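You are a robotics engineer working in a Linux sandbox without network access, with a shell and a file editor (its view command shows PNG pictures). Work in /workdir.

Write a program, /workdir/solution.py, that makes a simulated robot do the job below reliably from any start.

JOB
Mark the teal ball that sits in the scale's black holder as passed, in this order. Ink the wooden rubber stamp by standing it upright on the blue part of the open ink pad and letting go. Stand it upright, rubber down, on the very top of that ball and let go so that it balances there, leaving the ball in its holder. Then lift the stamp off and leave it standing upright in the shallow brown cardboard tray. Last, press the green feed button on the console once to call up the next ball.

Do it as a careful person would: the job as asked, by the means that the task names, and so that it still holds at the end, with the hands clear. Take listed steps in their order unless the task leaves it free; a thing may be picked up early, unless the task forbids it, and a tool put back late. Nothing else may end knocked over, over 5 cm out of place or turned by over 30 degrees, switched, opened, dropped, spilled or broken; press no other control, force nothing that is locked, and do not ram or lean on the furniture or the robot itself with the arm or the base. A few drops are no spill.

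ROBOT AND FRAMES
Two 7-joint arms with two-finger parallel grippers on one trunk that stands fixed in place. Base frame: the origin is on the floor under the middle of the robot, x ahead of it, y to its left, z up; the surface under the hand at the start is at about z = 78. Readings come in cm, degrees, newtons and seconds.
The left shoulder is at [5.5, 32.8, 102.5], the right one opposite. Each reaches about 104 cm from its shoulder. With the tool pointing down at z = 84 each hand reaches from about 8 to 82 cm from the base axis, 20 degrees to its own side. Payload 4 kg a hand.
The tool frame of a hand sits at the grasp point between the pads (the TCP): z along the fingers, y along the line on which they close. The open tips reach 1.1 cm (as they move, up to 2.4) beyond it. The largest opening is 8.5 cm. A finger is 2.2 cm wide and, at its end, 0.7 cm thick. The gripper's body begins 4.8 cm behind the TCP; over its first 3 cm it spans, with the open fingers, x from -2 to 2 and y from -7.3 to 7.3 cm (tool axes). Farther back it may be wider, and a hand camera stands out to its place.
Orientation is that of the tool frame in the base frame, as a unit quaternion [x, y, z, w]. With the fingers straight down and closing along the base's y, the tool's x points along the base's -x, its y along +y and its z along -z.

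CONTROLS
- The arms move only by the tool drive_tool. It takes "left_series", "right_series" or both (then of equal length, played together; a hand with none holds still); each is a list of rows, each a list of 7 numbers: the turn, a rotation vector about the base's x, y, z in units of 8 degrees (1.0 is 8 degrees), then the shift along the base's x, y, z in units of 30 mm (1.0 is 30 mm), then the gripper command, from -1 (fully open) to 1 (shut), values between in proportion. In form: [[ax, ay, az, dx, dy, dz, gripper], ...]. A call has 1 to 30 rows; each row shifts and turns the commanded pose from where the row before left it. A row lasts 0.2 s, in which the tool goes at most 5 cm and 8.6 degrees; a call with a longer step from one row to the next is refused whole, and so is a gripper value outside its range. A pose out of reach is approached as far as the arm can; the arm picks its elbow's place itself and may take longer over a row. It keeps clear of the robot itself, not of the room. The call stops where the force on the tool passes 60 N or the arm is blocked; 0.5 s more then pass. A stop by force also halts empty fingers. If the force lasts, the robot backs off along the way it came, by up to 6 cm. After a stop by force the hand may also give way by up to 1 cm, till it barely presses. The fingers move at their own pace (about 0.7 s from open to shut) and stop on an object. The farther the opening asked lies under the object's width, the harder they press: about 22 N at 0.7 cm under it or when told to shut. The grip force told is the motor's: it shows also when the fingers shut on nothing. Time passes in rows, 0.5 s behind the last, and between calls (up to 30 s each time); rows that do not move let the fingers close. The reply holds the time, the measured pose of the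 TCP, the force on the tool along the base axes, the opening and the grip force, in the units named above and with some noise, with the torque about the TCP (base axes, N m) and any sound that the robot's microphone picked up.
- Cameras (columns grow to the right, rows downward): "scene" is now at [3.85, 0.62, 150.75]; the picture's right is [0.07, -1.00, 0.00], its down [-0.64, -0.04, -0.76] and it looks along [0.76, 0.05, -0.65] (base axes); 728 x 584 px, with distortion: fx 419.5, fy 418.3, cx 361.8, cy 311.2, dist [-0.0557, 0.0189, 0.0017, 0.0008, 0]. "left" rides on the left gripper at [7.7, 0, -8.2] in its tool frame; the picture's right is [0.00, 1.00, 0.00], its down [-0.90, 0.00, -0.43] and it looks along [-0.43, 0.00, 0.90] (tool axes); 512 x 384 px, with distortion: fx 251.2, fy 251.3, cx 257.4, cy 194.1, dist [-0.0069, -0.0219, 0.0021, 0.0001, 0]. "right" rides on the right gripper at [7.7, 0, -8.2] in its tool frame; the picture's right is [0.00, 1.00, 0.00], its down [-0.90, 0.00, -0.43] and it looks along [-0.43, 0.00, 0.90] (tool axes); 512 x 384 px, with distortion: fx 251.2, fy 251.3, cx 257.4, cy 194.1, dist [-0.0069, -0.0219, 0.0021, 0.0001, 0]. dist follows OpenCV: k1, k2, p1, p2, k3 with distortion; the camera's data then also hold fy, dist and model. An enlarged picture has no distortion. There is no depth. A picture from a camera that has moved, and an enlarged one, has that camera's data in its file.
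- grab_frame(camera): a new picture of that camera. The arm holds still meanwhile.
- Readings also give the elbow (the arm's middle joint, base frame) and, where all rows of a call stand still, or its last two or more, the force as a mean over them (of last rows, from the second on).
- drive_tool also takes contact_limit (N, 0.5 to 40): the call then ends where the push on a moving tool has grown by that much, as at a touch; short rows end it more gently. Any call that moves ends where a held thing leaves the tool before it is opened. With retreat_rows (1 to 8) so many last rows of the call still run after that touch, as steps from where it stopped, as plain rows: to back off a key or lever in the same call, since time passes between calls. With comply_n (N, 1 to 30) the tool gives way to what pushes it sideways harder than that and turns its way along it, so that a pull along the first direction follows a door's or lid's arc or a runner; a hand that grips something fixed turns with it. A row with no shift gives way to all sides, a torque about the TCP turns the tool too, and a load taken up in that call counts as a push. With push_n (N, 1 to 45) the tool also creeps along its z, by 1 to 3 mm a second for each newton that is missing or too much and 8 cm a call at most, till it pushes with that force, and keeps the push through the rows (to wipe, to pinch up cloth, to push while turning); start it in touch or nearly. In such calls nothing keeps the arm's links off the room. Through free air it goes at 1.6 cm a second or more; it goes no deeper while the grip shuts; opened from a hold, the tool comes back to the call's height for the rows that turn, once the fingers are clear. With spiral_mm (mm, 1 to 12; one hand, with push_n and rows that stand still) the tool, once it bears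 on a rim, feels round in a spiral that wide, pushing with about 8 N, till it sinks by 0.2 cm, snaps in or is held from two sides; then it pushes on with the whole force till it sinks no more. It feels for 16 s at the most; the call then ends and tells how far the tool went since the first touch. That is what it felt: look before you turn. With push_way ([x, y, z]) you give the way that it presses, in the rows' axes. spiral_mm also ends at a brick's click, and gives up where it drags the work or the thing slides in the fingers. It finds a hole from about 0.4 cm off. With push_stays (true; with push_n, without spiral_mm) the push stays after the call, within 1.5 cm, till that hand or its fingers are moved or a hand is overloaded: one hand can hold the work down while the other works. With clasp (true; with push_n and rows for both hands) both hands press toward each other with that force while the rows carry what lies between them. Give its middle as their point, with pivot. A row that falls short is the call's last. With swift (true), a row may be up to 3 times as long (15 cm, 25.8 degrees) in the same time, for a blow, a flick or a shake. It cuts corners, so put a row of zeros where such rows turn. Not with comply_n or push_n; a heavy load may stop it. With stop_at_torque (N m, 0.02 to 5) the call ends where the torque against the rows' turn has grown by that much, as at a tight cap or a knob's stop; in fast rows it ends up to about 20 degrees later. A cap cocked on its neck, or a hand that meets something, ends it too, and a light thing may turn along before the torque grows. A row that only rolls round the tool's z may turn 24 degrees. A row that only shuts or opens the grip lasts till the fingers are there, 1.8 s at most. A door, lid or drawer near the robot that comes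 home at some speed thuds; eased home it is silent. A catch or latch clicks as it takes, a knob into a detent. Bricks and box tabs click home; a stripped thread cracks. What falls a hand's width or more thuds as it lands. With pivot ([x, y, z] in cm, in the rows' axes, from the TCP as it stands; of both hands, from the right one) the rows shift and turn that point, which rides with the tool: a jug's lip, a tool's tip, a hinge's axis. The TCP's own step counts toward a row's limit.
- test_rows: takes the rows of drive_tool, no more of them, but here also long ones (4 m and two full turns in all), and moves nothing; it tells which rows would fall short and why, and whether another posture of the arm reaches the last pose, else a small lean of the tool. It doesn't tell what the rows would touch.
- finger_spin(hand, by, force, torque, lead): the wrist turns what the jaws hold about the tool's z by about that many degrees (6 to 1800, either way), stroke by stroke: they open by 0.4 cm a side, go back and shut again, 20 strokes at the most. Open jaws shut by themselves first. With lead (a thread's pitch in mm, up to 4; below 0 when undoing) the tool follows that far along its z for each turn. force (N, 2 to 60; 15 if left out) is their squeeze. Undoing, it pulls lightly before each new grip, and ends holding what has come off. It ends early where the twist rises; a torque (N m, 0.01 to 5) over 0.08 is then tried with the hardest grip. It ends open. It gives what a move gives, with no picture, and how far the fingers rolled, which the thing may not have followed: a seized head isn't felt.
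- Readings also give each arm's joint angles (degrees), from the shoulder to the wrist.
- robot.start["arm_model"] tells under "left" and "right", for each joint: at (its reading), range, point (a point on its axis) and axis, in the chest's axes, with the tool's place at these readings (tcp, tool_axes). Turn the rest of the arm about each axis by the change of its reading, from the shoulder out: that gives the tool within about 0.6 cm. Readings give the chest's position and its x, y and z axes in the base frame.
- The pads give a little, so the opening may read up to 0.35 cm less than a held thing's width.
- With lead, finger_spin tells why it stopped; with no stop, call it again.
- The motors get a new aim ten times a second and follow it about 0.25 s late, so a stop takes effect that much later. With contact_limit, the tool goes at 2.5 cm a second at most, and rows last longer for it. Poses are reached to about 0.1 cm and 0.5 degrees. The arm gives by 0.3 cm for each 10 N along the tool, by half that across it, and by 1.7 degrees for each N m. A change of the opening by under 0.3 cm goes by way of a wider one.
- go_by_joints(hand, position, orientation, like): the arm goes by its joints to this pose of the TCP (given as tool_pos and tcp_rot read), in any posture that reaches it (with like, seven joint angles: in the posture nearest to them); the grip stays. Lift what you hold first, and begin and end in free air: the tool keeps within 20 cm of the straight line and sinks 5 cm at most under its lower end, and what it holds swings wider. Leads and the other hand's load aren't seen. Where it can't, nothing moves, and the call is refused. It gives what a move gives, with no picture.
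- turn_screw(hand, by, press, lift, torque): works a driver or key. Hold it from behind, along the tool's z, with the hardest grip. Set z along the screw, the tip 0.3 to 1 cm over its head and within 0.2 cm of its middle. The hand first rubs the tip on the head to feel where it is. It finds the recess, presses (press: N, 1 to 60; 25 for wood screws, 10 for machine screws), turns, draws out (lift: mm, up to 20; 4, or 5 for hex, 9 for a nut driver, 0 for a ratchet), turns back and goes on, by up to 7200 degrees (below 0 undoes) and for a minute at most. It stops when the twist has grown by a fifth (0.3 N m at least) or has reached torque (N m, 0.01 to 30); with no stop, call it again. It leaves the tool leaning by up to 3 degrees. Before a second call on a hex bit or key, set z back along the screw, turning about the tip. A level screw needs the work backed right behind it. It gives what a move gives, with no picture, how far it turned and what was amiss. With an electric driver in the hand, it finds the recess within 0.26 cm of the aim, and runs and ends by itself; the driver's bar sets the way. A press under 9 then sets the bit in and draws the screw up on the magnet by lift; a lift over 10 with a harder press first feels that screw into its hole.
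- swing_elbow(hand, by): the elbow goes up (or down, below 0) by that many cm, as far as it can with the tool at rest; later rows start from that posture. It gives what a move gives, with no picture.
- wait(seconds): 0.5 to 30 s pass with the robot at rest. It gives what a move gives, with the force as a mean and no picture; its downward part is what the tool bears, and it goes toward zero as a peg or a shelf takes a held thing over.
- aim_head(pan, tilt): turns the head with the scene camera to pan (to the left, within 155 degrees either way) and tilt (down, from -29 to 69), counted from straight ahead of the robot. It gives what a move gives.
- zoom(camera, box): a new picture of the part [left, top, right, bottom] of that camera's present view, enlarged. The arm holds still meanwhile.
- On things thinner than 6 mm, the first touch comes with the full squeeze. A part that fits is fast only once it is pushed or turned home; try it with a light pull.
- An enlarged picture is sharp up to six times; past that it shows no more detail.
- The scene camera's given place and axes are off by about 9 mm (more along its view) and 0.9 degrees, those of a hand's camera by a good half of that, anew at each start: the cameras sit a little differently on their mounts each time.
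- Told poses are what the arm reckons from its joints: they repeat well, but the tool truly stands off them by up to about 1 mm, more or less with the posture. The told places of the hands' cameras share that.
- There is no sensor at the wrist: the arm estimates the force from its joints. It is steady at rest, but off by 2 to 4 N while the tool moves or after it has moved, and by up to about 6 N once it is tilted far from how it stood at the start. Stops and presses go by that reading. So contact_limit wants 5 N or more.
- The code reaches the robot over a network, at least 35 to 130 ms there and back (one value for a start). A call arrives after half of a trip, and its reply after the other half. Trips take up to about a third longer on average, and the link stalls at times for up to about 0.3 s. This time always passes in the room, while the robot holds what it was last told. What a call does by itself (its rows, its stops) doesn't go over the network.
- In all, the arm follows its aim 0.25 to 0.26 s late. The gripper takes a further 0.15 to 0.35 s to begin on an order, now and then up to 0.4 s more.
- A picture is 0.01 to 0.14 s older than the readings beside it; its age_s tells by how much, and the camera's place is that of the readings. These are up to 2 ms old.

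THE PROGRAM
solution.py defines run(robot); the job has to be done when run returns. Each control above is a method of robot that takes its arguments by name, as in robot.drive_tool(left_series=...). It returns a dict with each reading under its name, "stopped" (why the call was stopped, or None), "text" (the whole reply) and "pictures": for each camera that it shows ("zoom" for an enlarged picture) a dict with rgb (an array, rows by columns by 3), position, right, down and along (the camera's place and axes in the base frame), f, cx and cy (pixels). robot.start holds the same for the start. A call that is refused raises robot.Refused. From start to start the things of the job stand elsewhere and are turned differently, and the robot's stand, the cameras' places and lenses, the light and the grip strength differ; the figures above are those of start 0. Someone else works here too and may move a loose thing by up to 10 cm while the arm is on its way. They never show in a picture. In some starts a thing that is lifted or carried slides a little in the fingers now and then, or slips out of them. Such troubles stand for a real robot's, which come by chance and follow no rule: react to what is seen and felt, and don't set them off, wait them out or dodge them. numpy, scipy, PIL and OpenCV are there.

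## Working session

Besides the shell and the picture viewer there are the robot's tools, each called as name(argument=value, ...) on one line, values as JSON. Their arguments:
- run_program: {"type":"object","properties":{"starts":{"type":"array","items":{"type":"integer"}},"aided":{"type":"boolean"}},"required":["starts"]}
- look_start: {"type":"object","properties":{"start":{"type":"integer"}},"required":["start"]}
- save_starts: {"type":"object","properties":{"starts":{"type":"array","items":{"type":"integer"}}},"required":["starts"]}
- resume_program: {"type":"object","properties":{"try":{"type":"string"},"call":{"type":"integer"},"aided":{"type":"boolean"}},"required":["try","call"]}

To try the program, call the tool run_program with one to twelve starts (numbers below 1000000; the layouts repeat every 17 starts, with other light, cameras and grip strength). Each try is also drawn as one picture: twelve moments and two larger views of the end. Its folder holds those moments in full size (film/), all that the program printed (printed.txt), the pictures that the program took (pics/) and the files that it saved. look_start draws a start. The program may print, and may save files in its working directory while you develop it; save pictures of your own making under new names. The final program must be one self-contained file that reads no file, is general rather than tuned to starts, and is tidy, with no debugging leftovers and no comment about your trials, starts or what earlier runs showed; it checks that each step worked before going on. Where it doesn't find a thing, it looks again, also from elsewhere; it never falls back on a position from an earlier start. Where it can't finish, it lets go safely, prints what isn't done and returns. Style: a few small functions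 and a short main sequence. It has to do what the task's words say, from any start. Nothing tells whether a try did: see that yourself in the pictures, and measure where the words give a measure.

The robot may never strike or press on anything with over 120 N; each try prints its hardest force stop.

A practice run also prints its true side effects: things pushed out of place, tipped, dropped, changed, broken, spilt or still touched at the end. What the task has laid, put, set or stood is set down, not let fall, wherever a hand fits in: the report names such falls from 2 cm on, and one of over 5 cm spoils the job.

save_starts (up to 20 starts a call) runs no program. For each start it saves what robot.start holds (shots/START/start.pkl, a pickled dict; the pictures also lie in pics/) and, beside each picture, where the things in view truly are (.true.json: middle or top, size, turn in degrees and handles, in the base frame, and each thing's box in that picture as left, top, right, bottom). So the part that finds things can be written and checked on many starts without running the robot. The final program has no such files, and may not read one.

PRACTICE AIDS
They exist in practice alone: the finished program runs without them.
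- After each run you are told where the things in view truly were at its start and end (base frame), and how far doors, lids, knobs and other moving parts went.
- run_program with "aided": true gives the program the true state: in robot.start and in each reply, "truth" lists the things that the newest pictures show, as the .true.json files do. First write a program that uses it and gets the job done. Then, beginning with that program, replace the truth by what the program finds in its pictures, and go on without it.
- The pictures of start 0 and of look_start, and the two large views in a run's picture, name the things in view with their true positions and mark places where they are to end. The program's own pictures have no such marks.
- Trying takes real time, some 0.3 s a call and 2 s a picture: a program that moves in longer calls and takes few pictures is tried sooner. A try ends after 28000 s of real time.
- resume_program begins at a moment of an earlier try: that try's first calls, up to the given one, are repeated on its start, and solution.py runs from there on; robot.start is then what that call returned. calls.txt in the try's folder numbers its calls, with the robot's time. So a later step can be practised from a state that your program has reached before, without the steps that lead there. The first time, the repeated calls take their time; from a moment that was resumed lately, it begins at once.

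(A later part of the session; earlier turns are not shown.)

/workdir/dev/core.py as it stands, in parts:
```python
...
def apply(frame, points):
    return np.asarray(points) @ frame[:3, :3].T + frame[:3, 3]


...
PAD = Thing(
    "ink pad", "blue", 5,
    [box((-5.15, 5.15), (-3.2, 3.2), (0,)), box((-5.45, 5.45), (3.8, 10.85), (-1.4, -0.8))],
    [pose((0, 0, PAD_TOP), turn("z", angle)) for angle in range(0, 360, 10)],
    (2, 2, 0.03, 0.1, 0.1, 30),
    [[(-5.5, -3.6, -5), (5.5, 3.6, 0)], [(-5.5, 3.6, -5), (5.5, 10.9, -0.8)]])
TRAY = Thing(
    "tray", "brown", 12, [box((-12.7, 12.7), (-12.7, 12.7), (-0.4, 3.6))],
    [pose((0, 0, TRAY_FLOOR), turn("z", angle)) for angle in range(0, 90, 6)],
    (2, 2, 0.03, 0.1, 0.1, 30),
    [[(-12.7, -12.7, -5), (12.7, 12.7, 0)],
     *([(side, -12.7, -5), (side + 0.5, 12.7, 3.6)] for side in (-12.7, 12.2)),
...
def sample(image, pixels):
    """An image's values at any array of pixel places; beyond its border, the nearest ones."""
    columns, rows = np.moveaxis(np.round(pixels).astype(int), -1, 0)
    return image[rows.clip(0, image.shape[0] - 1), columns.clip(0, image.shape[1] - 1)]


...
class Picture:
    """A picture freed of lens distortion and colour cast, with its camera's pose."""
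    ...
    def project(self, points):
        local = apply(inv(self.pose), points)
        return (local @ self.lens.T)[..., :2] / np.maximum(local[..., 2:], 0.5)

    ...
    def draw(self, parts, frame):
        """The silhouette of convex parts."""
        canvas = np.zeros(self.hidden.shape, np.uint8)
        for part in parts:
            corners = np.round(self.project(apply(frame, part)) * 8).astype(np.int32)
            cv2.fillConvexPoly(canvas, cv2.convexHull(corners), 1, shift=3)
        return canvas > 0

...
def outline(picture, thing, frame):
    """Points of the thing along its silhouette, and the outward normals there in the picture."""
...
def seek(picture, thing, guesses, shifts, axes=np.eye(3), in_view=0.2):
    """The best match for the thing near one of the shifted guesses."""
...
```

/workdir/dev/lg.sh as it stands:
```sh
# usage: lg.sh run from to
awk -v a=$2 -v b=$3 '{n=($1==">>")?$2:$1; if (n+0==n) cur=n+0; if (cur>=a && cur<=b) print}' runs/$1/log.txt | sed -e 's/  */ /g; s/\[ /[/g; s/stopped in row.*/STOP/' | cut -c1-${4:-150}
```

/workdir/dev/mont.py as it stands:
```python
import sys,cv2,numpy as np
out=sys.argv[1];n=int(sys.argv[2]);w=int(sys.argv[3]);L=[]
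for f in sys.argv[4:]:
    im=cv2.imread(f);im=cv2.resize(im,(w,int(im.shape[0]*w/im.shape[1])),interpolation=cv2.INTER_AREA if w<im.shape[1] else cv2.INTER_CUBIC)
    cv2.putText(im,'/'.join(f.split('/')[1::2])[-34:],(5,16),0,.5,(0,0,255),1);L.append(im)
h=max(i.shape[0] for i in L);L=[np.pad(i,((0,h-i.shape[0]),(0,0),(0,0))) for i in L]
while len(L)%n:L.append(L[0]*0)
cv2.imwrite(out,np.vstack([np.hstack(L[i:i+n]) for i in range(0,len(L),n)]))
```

View /workdir/dev/a.png

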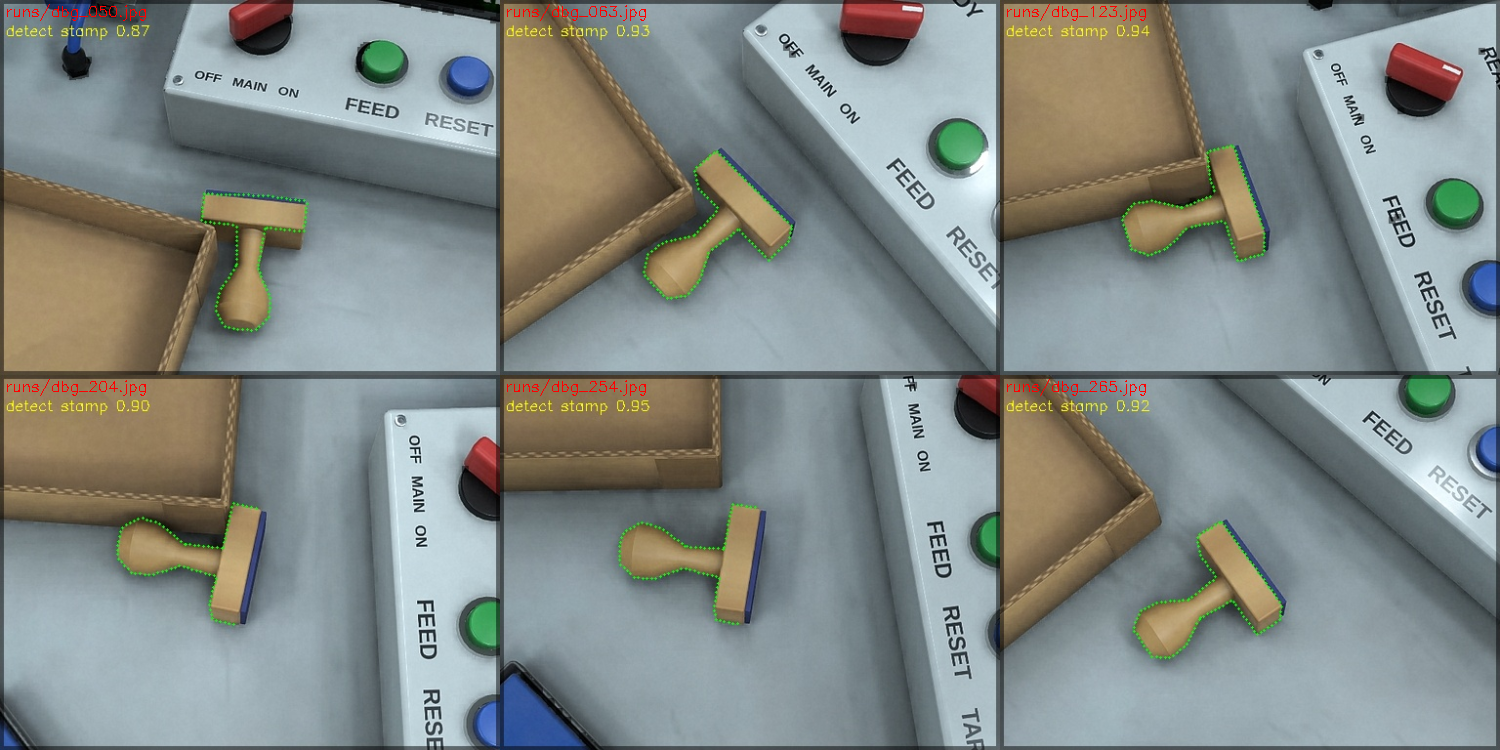

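```bash
cd /workdir; grep -n "TEST\|_stamp:\|mark_ball:" runs/017_start27/log.txt; sed -n '/TEST release at \[-11.  -6/,$p' runs/017_start27/log.txt | sed -e 's/  */ /g; s/\[ /[/g; s/stopped in row.*/STOP/' | grep -v swing | cut -c1-150 | sed -n 1,150p
```

```text
51:TEST release at [-19.  43.   0.]
55:ink_stamp: the stamp slipped (test)
87:TEST release at [-29.  42.   0.]
91:ink_stamp: the stamp slipped (test)
114:TEST release at [-18.  43.   0.]
118:ink_stamp: the stamp slipped (test)
143:TEST release at [-11.  -6.   0.]
147:ink_stamp: the stamp slipped (test)
197:mark_ball: the stamp slipped out of the fingers
251:mark_ball: the stamp slipped out of the fingers
294:ink_stamp: the arm cannot get there
303:ink_stamp: the stamp slipped out of the fingers
TEST release at [-11. -6. 0.]
104 drive 178.0 [64.83 -26.14 87.34] [52 50 30 111 -88 -35 17] gap 6.0@9 F [1.2, 1.0, 2.0] w 2.93 8 
105 drive 179.3 [64.82 -26.15 87.34] [52 50 30 111 -88 -35 17] gap 6.0@9 F [1.6, -0.5, 1.4] w 5.36 
106 wait 180.9 [64.82 -26.15 87.34] [52 50 30 111 -88 -35 17] gap 6.0@9 F [1.1, -0.1, 1.6] w 5.36 
ink_stamp: the stamp slipped (test)
 >> 106 free_hand
107 drive 182.3 [60.63 -23.05 96. ] [57 37 27 112 -102 -43 36] gap 7.4@5 F [0.0, -0.2, 1.8] w 5.36 
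 >> 107 ink_stamp
 >> 107 pick_up
 108 detect stamp 0.82 at [68.02 -29.65 77.96] d tilt 1.4 err [0.13 -0.17 -0.04] yaw 121/-62.0 tilt 0 cpu 0.7
 108 detect stamp 0.65 at [66.91 -25.81 84.06] d tilt 115.7 err [0.55 0.69 0.75] yaw 49/-62.0 tilt 0 cpu 0.9
109 go_by 186.3 [53.74 -16.91 101.55] [43 25 -2 98 -128 -65 67] gap 10.1@5 F [-0.3, 0.2, 0.6] w 5.36 like 2 
 110 detect stamp 0.95 at [68.12 -29.78 77.54] d tilt 0.8 err [0.27 -0.28 -0.46] yaw 120/-62.0 tilt 0 cpu 0.7
 110 grip heading -30 pitch 26 x_z 0.90 in stamp [0. 0. 5.7] 5.4 cpu 2.6
111 go_by 189.5 [60.32 -24.18 98.51] [37 32 0 108 -101 -60 46] gap 8.1@9 F [-0.3, 0.7, 1.5] w 5.36 like 0 
112 go_by 191.6 [63.29 -27. 92.22] [32 40 2 118 -74 -54 24] gap 4.7@9 F [-0.6, 1.4, 2.2] w 5.36 like 2 
 113 track stamp 0.87 at [67.99 -29.68 77.66] d [0.06 -0.07 -0.34] tilt 1.0 err [0.13 -0.21 -0.34] yaw 121/-62.0 tilt 0 cpu 0.1
114 drive 194.7 [66. -28.6 87.12] [29 48 3 115 -66 -53 16] gap 3.0@9 F [0.4, -0.1, 1.7] w 5.36 15 
 115 track stamp 0.87 at [67.88 -29.63 77.75] d [0. -0.01 -0.25] tilt 0.8 err [0.04 -0.16 -0.25] yaw 120/-62.0 tilt 0 cpu 0.1
116 drive 197.1 [67.78 -29.65 83.67] [26 53 3 113 -62 -54 13] gap 2.0@9 F [-0.2, 0.9, 3.0] w 5.36 15 
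117 drive 198.9 [67.78 -29.66 83.67] [26 53 3 113 -62 -54 13] gap 2.0@9 F [0.4, 1.3, 2.0] w 2.93 
118 drive 199.9 [67.74 -29.62 88.19] [27 46 4 113 -65 -51 19] gap 2.0@9 F [0.7, 1.3, 1.0] w 2.93 
 119 held stamp 0.96 at [67.68 -29.57 82.45] d [-0.09 -0.03 -0.07] tilt 1.2 err [-0.09 -0.11 -0.05] yaw 121/-59.0 tilt 1 cpu 0.1
 >> 119 carry
120 go_by 203.8 [64.11 -22.62 88.54] [44 50 9 103 -95 -57 35] gap 7.6@12 F [0.8, -0.8, 1.9] w 2.93 like 0 
121 go_by 205.9 [60.84 -13.72 89.44] [57 57 15 84 -121 -69 49] gap 9.9@2 F [1.0, -0.2, -0.1] w 2.93 like 2 
122 go_by 207.8 [56.3 0.45 89.53] [69 66 25 57 -144 -84 62] gap 9.7@2 F [0.8, 0.5, 1.2] w 2.93 like 4 
 >> 123 set_down
 124 held stamp 0.92 at [56.14 0.5 83.77] d [0.01 -0.01 -0.03] tilt 0.5 err [-0.04 -0.13 -0.13] yaw 98/-82.0 tilt 1 cpu 0.1
125 drive 210.7 [56.36 0.37 85.77] [68 70 24 57 -143 -82 59] gap 5.9@2 F [0.1, 0.8, 0.9] w 2.93 10 
126 drive 213.5 [56.35 0.43 85.03] [68 71 24 57 -143 -82 58] gap 5.2@2 F [1.4, 0.3, 2.2] w 2.93 5 STOP
127 drive 214.9 [56.35 0.43 85.03] [68 71 24 57 -143 -82 58] gap 5.1@2 F [1.1, 0.4, 1.5] w 5.47 
128 drive 216.4 [53.05 4.61 93.51] [71 66 24 50 -143 -93 64] gap 8.6@4 F [1.0, -0.2, 1.3] w 5.47 
129 wait 218.5 [53.06 4.62 93.53] [71 66 24 49 -143 -93 64] gap 8.6@4 F [1.9, -0.6, 1.4] w 5.47 
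 130 track stamp 0.93 at [56.42 0.36 78.92] d [0.17 -0.07 -0.35] tilt 0.7 err [0.09 -0.27 -0.48] yaw 100/-81.0 tilt 0 cpu 0.1
 131 track ink pad 0.97 at [56.19 0.41 79.35] d [0.03 -0.07 0.01] tilt 0.0 err [-0.01 -0.19] yaw -94/-94.0 cpu 0.1
 >> 131 free_hand
 >> 131 mark_ball
 >> 131 pick_up
 131 grip heading -49 pitch 27 x_z 0.89 in stamp [-0. -0. 5.7] 5.4 cpu 1.3
132 go_by 221.2 [52.89 4.46 93.57] [73 64 25 56 -144 -87 63] gap 7.5@4 F [0.7, -0.7, 1.5] w 5.47 like 4 
 133 track stamp 0.94 at [56.46 0.37 78.9 ] d [0.14 -0.12 -0.44] tilt 0.8 err [0.12 -0.26 -0.5 ] yaw 101/-81.0 tilt 0 cpu 0.1
134 drive 224.4 [54.95 1.92 88.42] [71 66 24 60 -142 -81 58] gap 8.5@2 F [1.0, -0.7, 1.0] w 5.43 15 
 135 track stamp 0.95 at [56.32 0.43 79.1 ] d [-0.03 -0.06 -0.24] tilt 0.3 err [0.01 -0.18 -0.3 ] yaw 100/-81.0 tilt 0 cpu 0.1
136 drive 226.7 [56.22 0.46 85.03] [70 69 25 63 -142 -76 56] gap 5.1@2 F [-1.3, 0.1, 2.3] w 5.43 15 
137 drive 228.3 [56.22 0.53 85.07] [70 69 25 62 -142 -76 56] gap 5.1@2 F [-0.3, 0.0, 1.3] w 2.93 
138 drive 229.4 [56.2 0.52 89.54] [71 64 26 63 -142 -78 59] gap 8.9@4 F [0.5, 0.6, -0.6] w 2.93 
 139 held stamp 0.91 at [56.23 0.46 83.78] d [-0.02 -0.01 -0.04] tilt 1.0 err [-0.03 -0.06 -0.12] yaw 99/-81.0 tilt 1 cpu 0.1
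 >> 139 carry
140 go_by 231.9 [64.42 -2.99 107.09] [55 40 13 66 -133 -69 86] gap 9.4@5 F [0.6, 0.8, -0.2] w 2.93 like 0 
141 go_by 234.2 [65.85 -11.61 130.92] [39 16 -2 69 -124 -61 113] gap 11.6@5 F [-1.4, 1.4, 1.2] w 0.0 like 1 stopped (right hand): the held thing left 
mark_ball: the stamp slipped out of the fingers
 >> 141 free_hand
142 drive 235.7 [65.84 -11.61 130.92] [39 16 -2 69 -124 -61 113] gap 11.6@5 F [-1.8, 0.4, 0.8] w 1.99 
143 drive 237.3 [65.84 -11.61 130.92] [39 16 -2 69 -124 -61 113] gap 11.6@5 F [-1.5, 0.5, 0.7] w 5.4 
 >> 143 ink_stamp
 >> 143 pick_up
 144 detect stamp 0.82 at [75.39 -14.91 79.82] d tilt 95.8 err [0.16 0.08 -0.25] yaw -99/76.0 tilt 94 cpu 0.5
 144 detect stamp 0.83 at [75.06 -15.13 81.72] d tilt 109.8 err [0.07 0.08 0.77] yaw -104/76.0 tilt 94 cpu 0.7
145 go_by 240.3 [61.39 -10.12 106.27] [34 25 -4 81 -143 -58 108] gap 7.8@1 F [0.2, 1.4, 1.6] w 5.4 like 4 
 146 detect stamp 0.94 at [75.31 -15.25 78.96] d tilt 94.6 err [0.12 -0.04 -1.04] yaw -103/76.0 tilt 94 cpu 0.7
 146 grip heading -13 pitch 30 x_z 0.86 in stamp [0.09 0.94 7.66] 4.8 cpu 2.0
147 go_by 244.1 [64.37 -15.89 98.57] [37 34 -3 98 -106 -53 66] gap 5.9@1 F [0.3, 0.7, 0.7] w 5.4 like 0 
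148 go_by 246.9 [62.56 -12.33 89.04] [40 42 0 115 -68 -48 25] gap 10.2@2 F [-1.8, 0.7, 1.0] w 5.4 like 0 
 149 track stamp 0.93 at [75.42 -15.43 79.37] d [0.45 -0.31 -0.67] tilt 93.8 err [0.22 -0.18 -0.58] yaw -104/76.0 tilt 94 cpu 0.1
150 drive 250.0 [65.61 -13.08 83.88] [38 50 0 111 -61 -49 19] gap 5.4@0 F [-0.2, 0.4, 2.8] w 5.4 15 
 151 track stamp 0.93 at [75.34 -15.35 79.51] d [0.37 -0.02 -0.44] tilt 93.4 err [0.14 -0.11 -0.41] yaw -104/76.0 tilt 94 cpu 0.1
152 drive 252.3 [67.53 -13.44 80.34] [36 56 1 108 -58 -49 16] gap 1.9@0 F [-0.6, 0.5, 1.3] w 4.81 15 
153 drive 253.8 [67.48 -13.44 80.39] [36 56 1 108 -58 -49 16] gap 2.0@0 F [-0.7, 0.1, 1.1] w 2.96 
154 drive 254.8 [67.49 -13.42 84.93] [37 49 2 109 -62 -46 21] gap 4.5@14 F [0.3, -0.5, 0.9] w 2.96 
 155 held stamp 0.92 at [75.25 -15.35 84.12] d [0.24 -0.1 -0.3 ] tilt 92.9 err [-0.04 -0.11 -0.26] yaw -104/76.0 tilt 94 cpu 0.1
 >> 155 carry
156 go_by 259.1 [64.94 -7.07 97.56] [32 27 6 113 -23 -14 43] gap 6.9@12 F [-0.3, 1.1, 0.1] w 2.96 like 1 
157 go_by 261.9 [56.8 -3.48 95.53] [35 24 4 104 11 18 64] gap 12.2@5 F [0.6, 0.2, -1.0] w 2.96 like 1 
158 go_by 264.6 [55. 0.8 91.84] [51 39 1 85 40 54 83] gap 10.3@5 F [-0.5, -0.1, -1.1] w 2.96 like 1 
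 159 track ink pad 0.92 at [56.17 0.49 79.33] d [-0.02 0.07 -0.02] tilt 0.1 err [0.07 -0.11] yaw -94/-94.0 cpu 0.1
 >> 159 set_down
 160 held stamp 0.89 at [56.63 0.25 84.09] d [0.46 -0.21 0.2 ] tilt 3.3 err [0.32 -0.11 0.09] yaw 75/-105.0 tilt 3 cpu 0.1
161 drive 267.3 [55.07 0.92 87.81] [49 43 0 84 38 51 83] gap 8.5@2 F [1.2, -0.6, -0.8] w 2.96 10 
162 drive 269.9 [55.07 0.9 87.26] [49 43 0 85 39 51 83] gap 7.9@2 F [0.5, 0.5, 0.0] w 2.96 5 STOP
163 drive 271.4 [55.07 0.9 87.25] [49 43 0 85 39 51 83] gap 7.9@2 F [0.6, 0.8, -0.5] w 5.4 
164 drive 273.2 [52.64 2.09 96.95] [50 36 -3 79 36 63 88] gap 9.4@5 F [1.7, -0.5, 0.4] w 5.4 
165 wait 275.2 [52.66 2.07 96.92] [50 36 -3 79 36 63 88] gap 9.4@5 F [1.1, -1.2, 0.2] w 5.4 
 166 track stamp 0.95 at [56.27 0.45 79.23] d [0. 0.04 -0.2 ] tilt 0.5 err [0.34 -0.15 -0.17] yaw 75/-105.0 tilt 0 cpu 0.1
 167 track ink pad 0.92 at [56.15 0.52 79.32] d [-0.01 0.04 -0.02] tilt 0.2 err [0.05 -0.08] yaw -94/-94.0 cpu 0.1
 >> 167 free_hand
 >> 167 mark_ball
 >> 167 pick_up
 167 grip heading -45 pitch 27 x_z 0.89 in stamp [-0. 0. 5.7] 5.4 cpu 1.1
168 go_by 279.3 [47.84 29.8 95.99] [53 42 -4 75 -1 25 77] gap 10.7@5 F [-0.7, 0.2, 0.3] w 5.4 like 2 
169 go_by 282.1 [56.36 38.96 106.65] [58 47 0 71 -41 -13 68] gap 11.8@5 F [-3.2, 1.6, 2.3] w 5.4 like 2 
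170 go_by 284.9 [65.08 24.44 104.73] [61 53 -1 67 -82 -53 61] gap 12.9@4 F [-2.0, 1.6, 2.6] w 5.4 like 0 
171 go_by 287.6 [52.43 4.25 93.57] [63 59 -3 63 -120 -92 52] gap 12.1@4 F [1.2, -0.4, 2.1] w 5.4 like 3 
 172 track stamp 0.86 at [56.17 0.3 79.08] d [-0.03 -0.17 -0.25] tilt 2.2 err [0.14 -0.25 -0.32] yaw 79/-105.0 tilt 0 cpu 0.1
173 drive 290.8 [54.42 1.86 88.33] [61 62 -2 66 -120 -87 48] gap 8.5@2 F [1.2, 0.1, 0.8] w 5.4 15 
 174 track stamp 0.87 at [56.04 0.36 79.26] d [-0.07 -0.01 -0.06] tilt 2.1 err [0.01 -0.21 -0.15] yaw 78/-105.0 tilt 0 cpu 0.1
175 drive 293.1 [55.85 0.37 85. ] [59 65 -2 68 -119 -83 45] gap 5.2@2 F [0.1, 0.2, 2.3] w 5.4 15 
176 drive 294.4 [55.84 0.42 85.07] [59 65 -2 68 -118 -83 45] gap 5.2@2 F [0.2, -0.2, 1.1] w 2.93 
177 drive 295.4 [55.86 0.39 89.54] [59 61 -2 68 -118 -85 48] gap 9.7@2 F [1.1, -1.3, 1.0] w 2.93 
 178 held stamp 0.97 at [55.96 0.3 83.77] d [-0.08 -0.03 -0.01] tilt 1.8 err [-0.05 -0.07 -0.13] yaw 76/-105.0 tilt 0 cpu 0.1
 >> 178 carry
179 go_by 298.4 [64.33 -3.24 107.17] [40 41 -17 66 -115 -80 78] gap 12.9@1 F [1.0, 0.7, 1.0] w 0.0 like 0 thud
mark_ball: the stamp slipped out of the fingers
 >> 179 free_hand
180 drive 300.0 [64.33 -3.25 107.18] [40 41 -17 66 -115 -80 78] gap 12.9@1 F [0.9, 0.1, 0.7] w 1.99 
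181 drive 301.5 [64.33 -3.25 107.18] [40 41 -17 66 -115 -80 78] gap 12.9@1 F [0.9, 0.0, 0.2] w 5.4 
 >> 181 ink_stamp
 >> 181 pick_up
 182 detect stamp 0.64 at [62.96 -18.55 81.48] d tilt 106.4 err [0.12 -0.01 0.14] yaw 143/136.0 tilt 107 cpu 0.3
 182 detect stamp 0.66 at [65.76 -16.6 81.28] d tilt 103.2 err [1.16 0.89 0.13] yaw 100/136.0 tilt 107 cpu 0.7
183 go_by 304.5 [50.41 -4.02 105.02] [55 36 -3 72 -136 -89 66] gap 7.7@5 F [1.3, -0.6, 1.1] w 5.4 like 2 
 184 detect stamp 0.92 at [62.98 -18.76 81.1 ] d tilt 106.8 err [0.15 -0.19 -0.27] yaw 139/136.0 tilt 107 cpu 0.4
 184 grip heading -44 pitch 62 x_z -0.47 in stamp [-1.01 -0.01 5.29] 4.8 cpu 1.7
185 go_by 308.3 [66.62 0.12 117.82] [50 33 -2 72 -107 -65 70] gap 8.7@5 F [-0.8, 0.1, 2.8] w 5.4 like 0 
186 go_by 310.5 [72.75 7.14 131.08] [46 30 -1 73 -78 -42 74] gap 9.7@5 F [-2.4, 2.2, 2.8] w 5.4 like 0 
187 go_by 312.7 [72.95 14.69 128.89] [42 31 2 75 -48 -19 76] gap 11.3@5 F [-2.5, 2.7, 3.0] w 5.4 like 1 
188 go_by 314.9 [71.32 14.36 117.27] [36 32 2 76 -27 5 88] gap 13.3@5 F [-2.8, 0.5, 1.9] w 5.4 like 5 
189 go_by 317.3 [68.42 1.89 98.54] [30 36 -1 80 6 28 88] gap 12.2@1 F [-0.6, 2.2, 0.8] w 5.4 like 2 
190 go_by 319.4 [65.04 -20.69 90.45] [25 40 0 83 34 51 92] gap 3.9@12 F [1.1, -0.3, 0.2] w 5.4 like 0 
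 191 track stamp 0.89 at [63.15 -18.75 81.17] d [0.26 -0.1 -0.18] tilt 106.8 err [0.3 -0.21 -0.2 ] yaw 137/136.0 tilt 107 cpu 0.1
192 drive 322.6 [66.17 -21.7 84.69] [24 45 2 85 36 44 88] gap 4.3@12 F [1.2, 0.4, -0.1] w 5.4 15 
 193 track stamp 0.00 at [63.21 -18.84 81.25] d [0.14 -0.17 -0.1 ] tilt 106.5 err [0.49 -0.17 -0.1 ] yaw 137/136.0 tilt 107 cpu 0.1
194 drive 323.9 [65.19 -20.68 90.54] [25 40 0 83 34 52 91] gap 3.8@12 F [1.2, -0.7, -0.8] w 5.4 
 195 detect stamp 0.71 at [63.06 -18.68 81.23] d tilt 106.7 err [0.21 -0.15 -0.13] yaw 135/136.0 tilt 107 cpu 0.4
 195 detect stamp 0.43 at [70. -18.5 78.73] d tilt 98.0 err [4.01 -1.11 -2.09] yaw -9/136.0 tilt 107 cpu 0.8
196 go_by 327.6 [61.48 -20.76 97.98] [30 29 9 87 23 53 59] gap 5.1@1 F [0.8, 1.1, -0.3] w 5.4 like 0 
197 go_by 330.0 [57.43 -20.54 104.4 ] [35 18 17 91 11 53 26] gap 8.2@1 F [0.2, 0.2, -0.1] w 5.4 like 2 
198 go_by 332.3 [53.2 -20.23 109.94] [43 7 30 95 -2 54 -5] gap 6.7@8 F [0.7, 0.0, -0.7] w 5.4 like 0 
 199 detect stamp 0.94 at [63.06 -18.55 80.86] d tilt 107.3 err [0.18 -0.02 -0.54] yaw 129/136.0 tilt 107 cpu 0.4
 199 grip heading 14 pitch 73 x_z -0.25 in stamp [-1.08 -0.27 5.77] 4.8 cpu 1.8
200 go_by 335.9 [61.78 -18.03 111.23] [46 12 25 97 24 36 -4] gap 5.6@1 F [-1.2, 0.0, 0.4] w 5.4 like 0 
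201 go_by 337.9 [65.69 -6.08 112.56] [50 18 21 98 50 18 -4] gap 7.7@1 F [-1.0, -0.4, 0.3] w 5.4 like 0 
202 go_by 339.8 [68.33 0.28 112.06] [45 22 18 96 69 2 3] gap 9.4@5 F [-1.6, 1.6, 1.6] w 5.4 like 6 
203 go_by 342.0 [65.78 5.08 105.29] [44 28 21 95 100 -15 -3] gap 9.8@5 F [-0.9, 1.3, 1.2] w 5.4 like 0 
204 go_by 343.9 [67.85 -5.72 97.82] [36 33 26 91 125 -31 -3] gap 6.6@12 F [-0.2, 1.1, 0.6] w 5.4 like 0 
205 go_by 346.1 [65.49 -23.23 90.63] [28 38 31 87 150 -46 -2] gap 4.0@9 F [0.3, -0.5, -0.8] w 5.4 like 1 
 206 track stamp 0.77 at [63.59 -18.16 80.94] d [0.62 0.4 -0.46] tilt 106.0 err [0.52 0.15 -0.38] yaw 102/136.0 tilt 107 cpu 0.1
207 drive 349.1 [66.25 -23.13 84.76] [25 43 28 89 145 -39 2] gap 3.9@9 F [0.6, 1.5, 0.5] w 5.4 15 
 208 track stamp 0.63 at [64.01 -17.76 81.24] d [0.66 0.51 -0.21] tilt 106.4 err [0.64 0.33 -0.11] yaw 136/136.0 tilt 107 cpu 0.1
209 drive 351.5 [67.14 -22.69 80.74] [24 48 26 88 143 -35 3] gap 2.5@0 F [1.9, 0.6, -0.1] w 4.85 15 
210 drive 353.1 [67.11 -22.72 80.81] [24 47 26 88 143 -35 3] gap 2.6@0 F [0.9, 1.0, 0.2] w 3.04 
211 drive 354.0 [67.08 -22.72 85.27] [26 44 30 87 145 -40 1] gap 3.9@12 F [1.5, 0.6, -1.4] w 3.04 
 212 held stamp 0.58 at [63.91 -17.55 85.51] d [0.02 0.25 -0.28] tilt 103.2 err [0.56 0.38 -0.03] yaw 124/135.0 tilt 107 cpu 0.1
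 >> 212 carry
ink_stamp: the arm cannot get there
 >> 212 free_hand
 >> 212 carry
213 go_by 358.3 [65.41 -19.22 84.66] [24 38 17 107 106 -11 6] gap 5.1@12 F [-0.1, -0.8, -0.3] w 3.04 like 2 
214 go_by 358.3 [65.41 -19.22 84.66] [24 38 17 107 106 -11 6] gap 5.1@12 F [-0.1, -0.8, -0.3] w 3.04 like 43 
215 go_by 358.3 [65.41 -19.22 84.66] [24 38 17 107 106 -11 6] gap 5.1@12 F [-0.1, -0.8, -0.3] w 3.04 like 35 
```

```bash
cd /workdir; sed -n '/TEST release at \[-15.  44/,/does not stay/p' runs/017_start33/log.txt | sed -e 's/  */ /g; s/\[ /[/g; s/stopped in row.*/STOP/' | grep -v swing | cut -c1-150 | sed -n 22,110p
```

```text
75 drive 129.5 [61.95 33.24 81.13] [53 75 28 27 -40 53 26] gap 2.4@3 F [-0.1, -1.7, 1.4] w 4.88 15 
76 drive 131.1 [61.99 33.27 81.16] [52 75 28 27 -40 53 26] gap 2.3@3 F [-0.6, -1.7, 1.2] w 3.05 
77 drive 132.3 [62.01 33.23 85.63] [52 73 28 24 -39 58 24] gap 4.8@3 F [-0.6, -2.3, -0.8] w 3.05 
 78 held stamp 0.92 at [62.35 27.51 84.16] d [-0.19 -0.07 -0.11] tilt 88.0 err [-0.04 0.01 -0.11] yaw -179/-178.0 tilt 89 cpu 0.1
 >> 78 carry
ink_stamp: the arm cannot get there
 >> 78 free_hand
 >> 78 carry
79 go_by 136.0 [61.36 30.8 89.51] [51 60 20 50 -47 41 47] gap 8.1@3 F [-0.7, -1.5, -0.7] w 3.05 like 3 
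80 go_by 138.2 [61.55 14.63 88.68] [46 46 20 82 -62 30 73] gap 8.9@14 F [-1.4, -1.3, -0.9] w 3.05 like 3 
81 go_by 140.6 [53.38 -10.2 85.49] [38 32 27 117 -79 28 98] gap 2.9@8 F [0.2, -0.8, -1.2] w 3.05 like 2 
 >> 81 set_down
 82 held stamp 0.96 at [52.13 -15.85 84.04] d [0.03 -0.04 -0.08] tilt 89.3 err [0.07 0.03 -0.11] yaw 165/166.0 tilt 90 cpu 0.1
83 drive 143.3 [53.4 -10.21 81.8 ] [35 37 24 118 -92 26 111] gap 2.9@8 F [-0.2, -1.3, 0.6] w 3.05 10 
84 drive 147.0 [53.41 -10.21 80.76] [35 38 24 119 -96 27 115] gap 2.8@0 F [-0.4, -1.6, 0.6] w 3.05 5 STOP
85 drive 148.6 [53.41 -10.21 80.76] [35 38 24 119 -96 27 115] gap 2.7@0 F [-0.3, -1.3, -0.1] w 5.4 
86 drive 150.2 [51.58 -12.07 90.41] [40 24 31 118 -66 30 86] gap 1.2@8 F [-1.2, -1.3, -1.7] w 5.4 
87 wait 152.3 [51.61 -12.06 90.37] [40 24 31 118 -66 30 86] gap 1.2@8 F [-1.5, -1.6, -1.5] w 5.4 
 >> 87 ink_stamp
 >> 87 pick_up
 87 grip heading -105 pitch 73 x_z -0.30 in stamp [0. 1.22 6.7 ] 4.8 cpu 0.4
88 go_by 155.5 [53.17 -2.49 95.54] [44 28 30 98 -46 47 74] gap 8.8@8 F [-0.5, -3.0, -0.7] w 5.4 like 2 
89 go_by 157.2 [53.02 -1.79 94.46] [46 36 29 79 -26 65 62] gap 11.4@5 F [-0.4, -0.4, -1.1] w 5.4 like 2 
90 go_by 159.0 [54.29 -7.93 90.5 ] [48 50 32 62 -11 84 53] gap 11.1@12 F [-0.8, 0.8, -0.9] w 5.4 like 2 
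 91 track stamp 0.94 at [51.97 -16.06 78.94] d [-0.13 -0.21 -0.37] tilt 88.4 err [-0.07 -0.19 -0.46] yaw 165/165.0 tilt 89 cpu 0.1
92 drive 162.2 [53.96 -8.66 84.7 ] [48 53 31 68 -11 75 53] gap 6.9@0 F [-1.3, 0.6, 0.6] w 5.4 15 
 93 track stamp 0.90 at [51.99 -16.03 79.13] d [-0.11 -0.44 -0.28] tilt 88.6 err [-0.05 -0.15 -0.28] yaw 165/165.0 tilt 89 cpu 0.1
94 drive 164.7 [53.77 -9.18 80.8 ] [47 56 29 70 -12 71 53] gap 3.0@0 F [-1.6, 0.8, 0.3] w 4.8 15 
95 drive 166.6 [53.74 -9.16 80.8 ] [47 56 29 71 -12 71 53] gap 3.0@0 F [-2.0, 0.3, 0.5] w 2.95 
96 drive 167.7 [53.8 -9.17 85.36] [47 52 30 69 -10 76 53] gap 7.6@0 F [0.3, 0.8, -1.9] w 2.95 
 97 held stamp 0.95 at [52.12 -15.73 83.88] d [-0.04 -0.07 -0.03] tilt 86.9 err [-0.05 0.15 0.08] yaw 165/166.0 tilt 89 cpu 0.1
 >> 97 carry
98 go_by 171.6 [52.96 -7.49 88.08] [40 34 24 97 -29 44 42] gap 10.2@0 F [-0.3, -1.1, -1.0] w 2.95 like 0 
99 go_by 174.7 [62.18 0.26 91.22] [44 34 14 105 -50 -1 33] gap 10.7@12 F [-2.0, -2.4, -1.1] w 2.95 like 3 
100 go_by 177.0 [65.51 5.44 91.89] [52 44 8 99 -67 -30 33] gap 10.0@14 F [-2.4, -2.6, -1.3] w 2.95 like 1 
101 go_by 179.3 [61.7 4.43 90.74] [58 53 0 94 -84 -61 35] gap 10.5@2 F [-0.7, -1.8, -2.0] w 2.95 like 0 
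 102 track ink pad 0.54 at [62.72 3.19 79.41] d [-0.06 -0.91 0. ] tilt 0.1 err [-0.18 -0.91] yaw 67/67.0 cpu 0.1
 103 detect ink pad 0.01 at [71.09 -23.72 79.4 ] d tilt 0.0 err [8.19 -27.82] yaw -58/67.0 cpu 0.6
 104 detect ink pad 0.27 at [36.79 31.96 79.4 ] d tilt 0.0 err [-26.11 27.86] yaw -20/67.0 cpu 0.8
105 drive 182.1 [61.71 4.35 90.75] [58 53 0 94 -84 -61 34] gap 12.0@0 F [-0.6, -1.9, -1.9] w 2.95 
106 go_by 184.8 [38.17 -0.63 101.56] [51 22 -30 107 -120 -72 57] gap 7.1@4 F [-1.0, -0.5, -1.9] w 2.95 like 0 
 107 detect ink pad 0.89 at [62.92 4.11 79.39] d tilt 0.0 err [0.02 0.01] yaw 67/67.0 cpu 0.7
108 go_by 187.1 [43.78 4.43 103.02] [45 23 -30 102 -114 -62 72] gap 9.3@4 F [-1.9, -2.7, -2.3] w 2.95 like 0 
 109 detect ink pad 0.92 at [63.19 4.04 79.32] d tilt 0.0 err [0.29 -0.06] yaw 66/67.0 cpu 0.8
 >> 109 carry
110 go_by 190.7 [62.18 4.58 90.67] [58 58 -1 79 -98 -70 44] gap 10.6@2 F [-2.3, -2.7, -2.6] w 2.95 like 0 
 111 track ink pad 0.30 at [63.08 4.09 79.32] d [-0.11 0.05 -0. ] tilt 0.0 err [0.18 -0.01] yaw 67/67.0 cpu 0.1
 112 detect ink pad 0.00 at [74.43 -23.32 79.4 ] d tilt 0.0 err [11.53 -27.42] yaw -60/67.0 cpu 0.5
 113 detect ink pad 0.29 at [37.95 33.79 79.4 ] d tilt 0.0 err [-24.95 29.69] yaw -133/67.0 cpu 0.8
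114 drive 193.5 [62.17 4.57 90.69] [58 58 -1 79 -98 -70 44] gap 11.1@13 F [-1.9, -2.6, -2.3] w 2.95 
115 go_by 195.9 [38.2 -0.5 101.58] [51 22 -30 106 -120 -73 57] gap 7.1@4 F [-1.9, -1.3, -1.2] w 2.95 like 0 
 116 detect ink pad 0.88 at [62.94 4.18 79.38] d tilt 0.1 err [0.04 0.08] yaw 68/67.0 cpu 0.7
117 go_by 198.4 [43.8 3.65 102.96] [43 22 -31 105 -114 -59 73] gap 9.6@4 F [-3.3, -3.8, -2.4] w 2.95 like 0 
 118 detect ink pad 0.92 at [63.17 4.12 79.31] d tilt 0.1 err [0.27 0.02] yaw 67/67.0 cpu 0.7
 >> 118 carry
119 go_by 202.0 [62.17 4.55 90.65] [58 58 -1 80 -98 -70 44] gap 10.5@2 F [-1.6, -1.8, -1.4] w 2.95 like 0 
 120 track ink pad 0.24 at [63.07 4.16 79.31] d [-0.09 0.04 -0. ] tilt 0.1 err [0.17 0.06] yaw 68/67.0 cpu 0.1
 121 detect ink pad 0.01 at [72.97 -23.56 79.4 ] d tilt 0.0 err [10.07 -27.66] yaw -44/67.0 cpu 0.5
 122 detect ink pad 0.34 at [36.89 32.59 79.4 ] d tilt 0.0 err [-26.01 28.49] yaw -133/67.0 cpu 0.9
123 drive 204.8 [62.17 4.56 90.65] [58 58 -1 80 -98 -70 44] gap 11.1@13 F [-1.5, -1.6, -1.3] w 2.95 
124 go_by 207.0 [39.08 2.23 101.61] [54 30 -30 95 -121 -82 55] gap 6.9@4 F [-1.7, -1.2, -2.0] w 2.95 like 0 
 125 detect ink pad 0.92 at [62.95 4.15 79.38] d tilt 0.1 err [0.05 0.05] yaw 67/67.0 cpu 0.7
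126 go_by 209.4 [43.94 6.64 102.94] [48 29 -32 93 -115 -72 68] gap 8.8@4 F [-2.2, -2.7, -1.5] w 2.95 like 1 
 127 detect ink pad 0.95 at [62.94 4.14 79.33] d tilt 0.1 err [0.04 0.04] yaw 67/67.0 cpu 0.7
 >> 127 carry
128 go_by 212.5 [61.98 4.58 90.63] [59 58 0 80 -97 -70 44] gap 10.5@2 F [-3.0, -1.8, -2.2] w 2.95 like 0 
 129 track ink pad 0.31 at [63.29 4.57 79.33] d [0.35 0.43 -0. ] tilt 0.1 err [0.39 0.47] yaw 67/67.0 cpu 0.1
ink_stamp: the ink pad does not stay in its place
```

```bash
cd /workdir/dev; python3 mont.py a.png 2 512 ../runs/017_start33/dbg_102.jpg ../runs/017_start33/dbg_111.jpg ../runs/017_start33/dbg_120.jpg ../runs/017_start33/dbg_129.jpg; cd ..; sh dev/lg.sh 017_start33 129 150 | grep -v swing
```

```text
 129 track ink pad 0.31 at [63.29 4.57 79.33] d [0.35 0.43 -0. ] tilt 0.1 err [0.39 0.47] yaw 67/67.0 cpu 0.1
ink_stamp: the ink pad does not stay in its place
 >> 129 free_hand
 >> 129 carry
130 drive 213.7 [61.95 4.57 90.63] [59 58 0 80 -97 -70 44] gap 11.2@13 F [-2.9, -1.7, -1.9] w 2.95 
131 go_by 215.3 [52.06 -8.1 89.36] [60 55 -1 92 -113 -82 31] gap 10.6@0 F [-0.9, 0.5, -1.4] w 2.95 like 1 
 >> 131 set_down
 132 held stamp 0.98 at [52.94 -8.98 82.57] d [0.12 -0.12 0.05] tilt 0.2 err [0.02 0.02 0.17] yaw 45/45.0 tilt 2 cpu 0.1
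133 drive 218.1 [52.04 -8.05 85.51] [60 60 -1 90 -113 -80 28] gap 6.8@0 F [-2.0, -1.3, -0.8] w 2.95 10 
134 drive 220.5 [52.01 -8.01 85.02] [60 60 -1 90 -113 -80 27] gap 6.3@0 F [-2.6, -1.4, 0.1] w 2.95 5 STOP
135 drive 222.2 [52.01 -8.01 85.02] [60 60 -1 90 -113 -80 28] gap 6.3@0 F [-2.4, -1.3, -0.4] w 5.4 
136 drive 223.6 [47.96 -3.97 93.24] [64 53 -4 87 -117 -89 35] gap 11.4@3 F [-1.5, -2.0, -2.3] w 5.4 
137 wait 225.7 [47.99 -4.01 93.19] [64 53 -4 87 -117 -89 35] gap 11.4@3 F [-1.7, -1.5, -2.4] w 5.4 
 >> 137 ink_stamp
 138 detect ink pad 0.02 at [71.13 -19.48 79.4 ] d tilt 0.0 err [8.23 -23.58] yaw -128/67.0 cpu 0.7
 139 detect ink pad 0.23 at [33.99 32.4 79.4 ] d tilt 0.0 err [-28.91 28.3 ] yaw -1/67.0 cpu 1.0
140 go_by 229.7 [39.62 3.34 101.56] [54 33 -30 90 -122 -86 54] gap 7.2@4 F [-2.9, -1.6, -0.9] w 5.4 like 0 
 141 detect ink pad 0.90 at [62.87 4. 79.4 ] d tilt 0.0 err [-0.03 -0.1 ] yaw 67/67.0 cpu 0.7
142 go_by 232.1 [44.79 10.41 102.94] [54 40 -30 75 -117 -86 66] gap 8.6@5 F [-2.4, -1.5, -1.2] w 5.4 like 0 
 143 detect ink pad 0.96 at [63.04 4.06 79.25] d tilt 0.0 err [0.14 -0.04] yaw 68/67.0 cpu 0.6
 >> 143 pick_up
 143 grip heading -45 pitch 60 x_z 0.50 in stamp [-0. 0. 5.7] 5.4 cpu 0.4
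144 go_by 235.6 [51.08 -7.04 93.6 ] [49 34 2 88 -147 -63 71] gap 9.7@5 F [-2.9, 0.4, -1.3] w 5.4 like 2 
 145 track stamp 0.93 at [52.78 -8.87 77.89] d [-0.09 0.05 -0.34] tilt 0.2 err [-0.01 0.04 -0.11] yaw 45/45.0 tilt 0 cpu 0.1
146 drive 238.9 [51.99 -8.07 87.55] [47 39 2 92 -144 -55 67] gap 9.7@0 F [-2.6, -0.1, 0.8] w 5.4 15 
 147 track stamp 0.92 at [52.78 -8.86 77.92] d [-0. 0.01 -0.08] tilt 0.1 err [-0.02 0.05 -0.08] yaw 45/45.0 tilt 0 cpu 0.1
148 drive 241.4 [52.78 -8.93 83.7 ] [47 43 4 94 -143 -49 64] gap 5.7@0 F [-0.8, 0.8, -0.6] w 5.4 15 
149 drive 243.0 [52.79 -8.94 83.74] [47 43 4 94 -143 -49 64] gap 5.8@0 F [-0.7, 0.6, -0.6] w 2.92 
150 drive 244.1 [52.78 -8.92 88.21] [46 38 2 92 -144 -55 68] gap 10.3@0 F [-1.3, -0.3, -1.9] w 2.92 
```

View /workdir/dev/a.png

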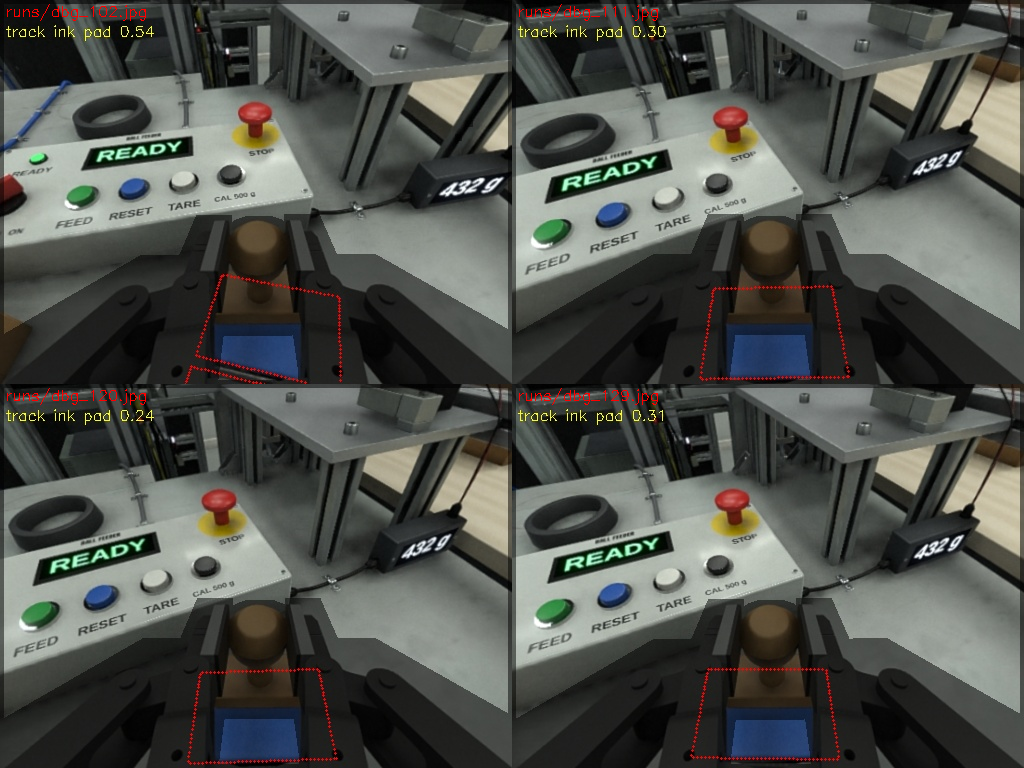

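```bash
cd /workdir/dev; cat t_trk2.py | head -40; cat > t_gate.py <<'E'
import sys,glob,pickle,zlib,numpy as np
from core import *
rows=[]
for fn in sorted(glob.glob('../runs/01[4-7]_*/trk_*_track.pkz')):
    d=pickle.loads(zlib.decompress(open(fn,'rb').read()))
    if d['thing']=='stamp': continue
    p=Picture.__new__(Picture); p.rgb,p.lens,p.pose,p.hidden,p.masks=d['rgb'],d['lens'],d['pose'],d['hidden'],d['masks']
    th=PAD if d['thing']=='ink pad' else TRAY
    b=d['guesses'][0]
    rim=p.project(apply(b,outline(p,th,b)[0]))
    body=p.draw(th.parts[:1],b)
    s,pl=seek(p,th,[b],d['shifts'])
    t=d['truth'].get('ink pad' if th is PAD else 'box lid')
    err=np.nan if pl is None or t is None else norm(pl[:2,3]-t['top'][:2])
    rows.append((1-sample(p.hidden,rim).mean(),(body&~p.hidden).sum()/body.sum(),s,err,th.name,fn[8:]))
rows.sort()
print(len(rows))
for r in rows[:45]: print('%.2f %.2f s=%.2f e=%.2f %s %s'%r)
print('low scores'); 
for r in rows[45:]:
    if r[2]<0.7 or r[3]>0.8: print('%.2f %.2f s=%.2f e=%.2f %s %s'%r)
E
python3 t_gate.py
```

```text
from util import *
from core import *
fs=sorted(sum([glob.glob(f'/workdir/runs/{a}/trk_*track*') for a in sys.argv[1:]],[]))
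out=[]
for f in fs:
    d=trk(f);th=THING[d['thing']];t=d['truth'].get(KEY[d['thing']])
    if t is None:continue
    p=trkpic(d);s,fr=seek(p,th,d['guesses'][:1],grid(th.size/2))
    out.append((f[14:],d['thing'],s,err(d['thing'],fr,d['truth']),t.get('tilt')))
for th in THING:
    r=[a for a in out if a[1]==th];g=np.array([np.linalg.norm(a[3][:3])<1.3 for a in r],bool);s=np.array([a[2] for a in r])
    print(th,len(r),'true',g.sum(),(np.sort(s[g])[:10]*100).round(),'false',(np.sort(s[~g])[::-1][:10]*100).round())
for a in out:
    if a[2]<.7 or not np.linalg.norm(a[3][:3])<.9: print(a[0],a[1],'%.2f'%a[2],a[3],a[4])
127
0.07 0.25 s=0.54 e=0.93 ink pad 017_start33/trk_102_track.pkz
0.07 0.25 s=0.30 e=0.18 ink pad 017_start33/trk_111_track.pkz
0.07 0.26 s=0.31 e=0.61 ink pad 017_start33/trk_129_track.pkz
0.07 0.25 s=0.24 e=0.18 ink pad 017_start33/trk_120_track.pkz
0.14 0.22 s=0.25 e=1.57 ink pad 017_start30/trk_323_track.pkz
0.14 0.22 s=0.70 e=2.05 ink pad 017_start30/trk_336_track.pkz
0.32 0.23 s=0.96 e=0.07 ink pad 017_start27/trk_240_track.pkz
0.33 0.98 s=0.98 e=0.18 ink pad 016_start32/trk_086_track.pkz
0.45 0.45 s=0.95 e=0.17 ink pad 016_start32/trk_094_track.pkz
0.46 0.34 s=0.99 e=0.15 tray 016_start23/trk_174_track.pkz
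0.49 0.30 s=0.76 e=0.68 ink pad 017_start30/trk_287_track.pkz
0.51 0.36 s=0.97 e=0.21 ink pad 016_start17/trk_141_track.pkz
0.51 0.26 s=0.95 e=0.07 ink pad 016_start37/trk_193_track.pkz
0.52 0.39 s=0.99 e=0.30 tray 016_start17/trk_258_track.pkz
0.52 0.38 s=0.96 e=0.19 ink pad 016_start17/trk_181_track.pkz
0.55 0.30 s=0.96 e=0.05 ink pad 014_start24/trk_049_track.pkz
0.56 0.31 s=0.96 e=0.25 ink pad 016_start17/trk_080_track.pkz
0.58 0.38 s=0.91 e=0.12 ink pad 017_start30/trk_390_track.pkz
0.59 0.42 s=0.93 e=0.18 ink pad 016_start37/trk_168_track.pkz
0.60 0.51 s=0.98 e=0.05 tray 016_start29/trk_158_track.pkz
0.60 0.28 s=0.95 e=0.15 ink pad 017_start30/trk_344_track.pkz
0.61 0.57 s=0.96 e=0.09 tray 015_start29/trk_092_track.pkz
0.61 0.51 s=0.95 e=0.09 tray 016_start37/trk_303_track.pkz
0.61 0.56 s=0.96 e=0.09 tray 015_start37/trk_089_track.pkz
0.62 0.38 s=0.93 e=0.29 ink pad 017_start17/trk_172_track.pkz
0.62 0.56 s=0.97 e=0.09 tray 014_start28/trk_088_track.pkz
0.62 0.56 s=0.96 e=0.13 tray 015_start33/trk_088_track.pkz
0.63 0.57 s=0.94 e=0.46 tray 015_start36/trk_097_track.pkz
0.63 0.49 s=0.97 e=0.14 tray 016_start32/trk_214_track.pkz
0.63 0.57 s=0.98 e=0.26 tray 015_start35/trk_129_track.pkz
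0.63 0.56 s=0.97 e=0.10 tray 014_start25/trk_161_track.pkz
0.63 0.60 s=0.97 e=0.11 tray 015_start31/trk_092_track.pkz
0.63 0.41 s=0.94 e=0.30 ink pad 017_start17/trk_089_track.pkz
0.63 0.52 s=0.96 e=0.13 tray 017_start33/trk_245_track.pkz
0.64 0.59 s=0.98 e=0.03 tray 015_start38/trk_087_track.pkz
0.64 0.51 s=0.99 e=0.31 tray 016_start17/trk_266_track.pkz
0.65 0.53 s=0.96 e=0.25 tray 017_start17/trk_211_track.pkz
0.66 0.51 s=0.97 e=0.07 tray 017_start30/trk_464_track.pkz
0.66 0.54 s=0.97 e=0.08 tray 017_start22/trk_174_track.pkz
0.66 0.59 s=0.97 e=0.12 tray 015_start30/trk_088_track.pkz
0.66 0.96 s=0.95 e=0.17 ink pad 016_start29/trk_069_track.pkz
0.67 0.53 s=0.99 e=0.08 tray 016_start23/trk_182_track.pkz
0.67 0.34 s=0.97 e=0.19 ink pad 017_start27/trk_131_track.pkz
0.67 0.33 s=0.98 e=0.09 tray 016_start29/trk_150_track.pkz
0.68 0.28 s=0.97 e=0.15 ink pad 016_start23/trk_082_track.pkz
low scores
0.72 0.98 s=0.68 e=0.12 ink pad 014_start19/trk_077_track.pkz
0.86 1.00 s=0.43 e=1.47 ink pad 015_start39/trk_092_track.pkz
```

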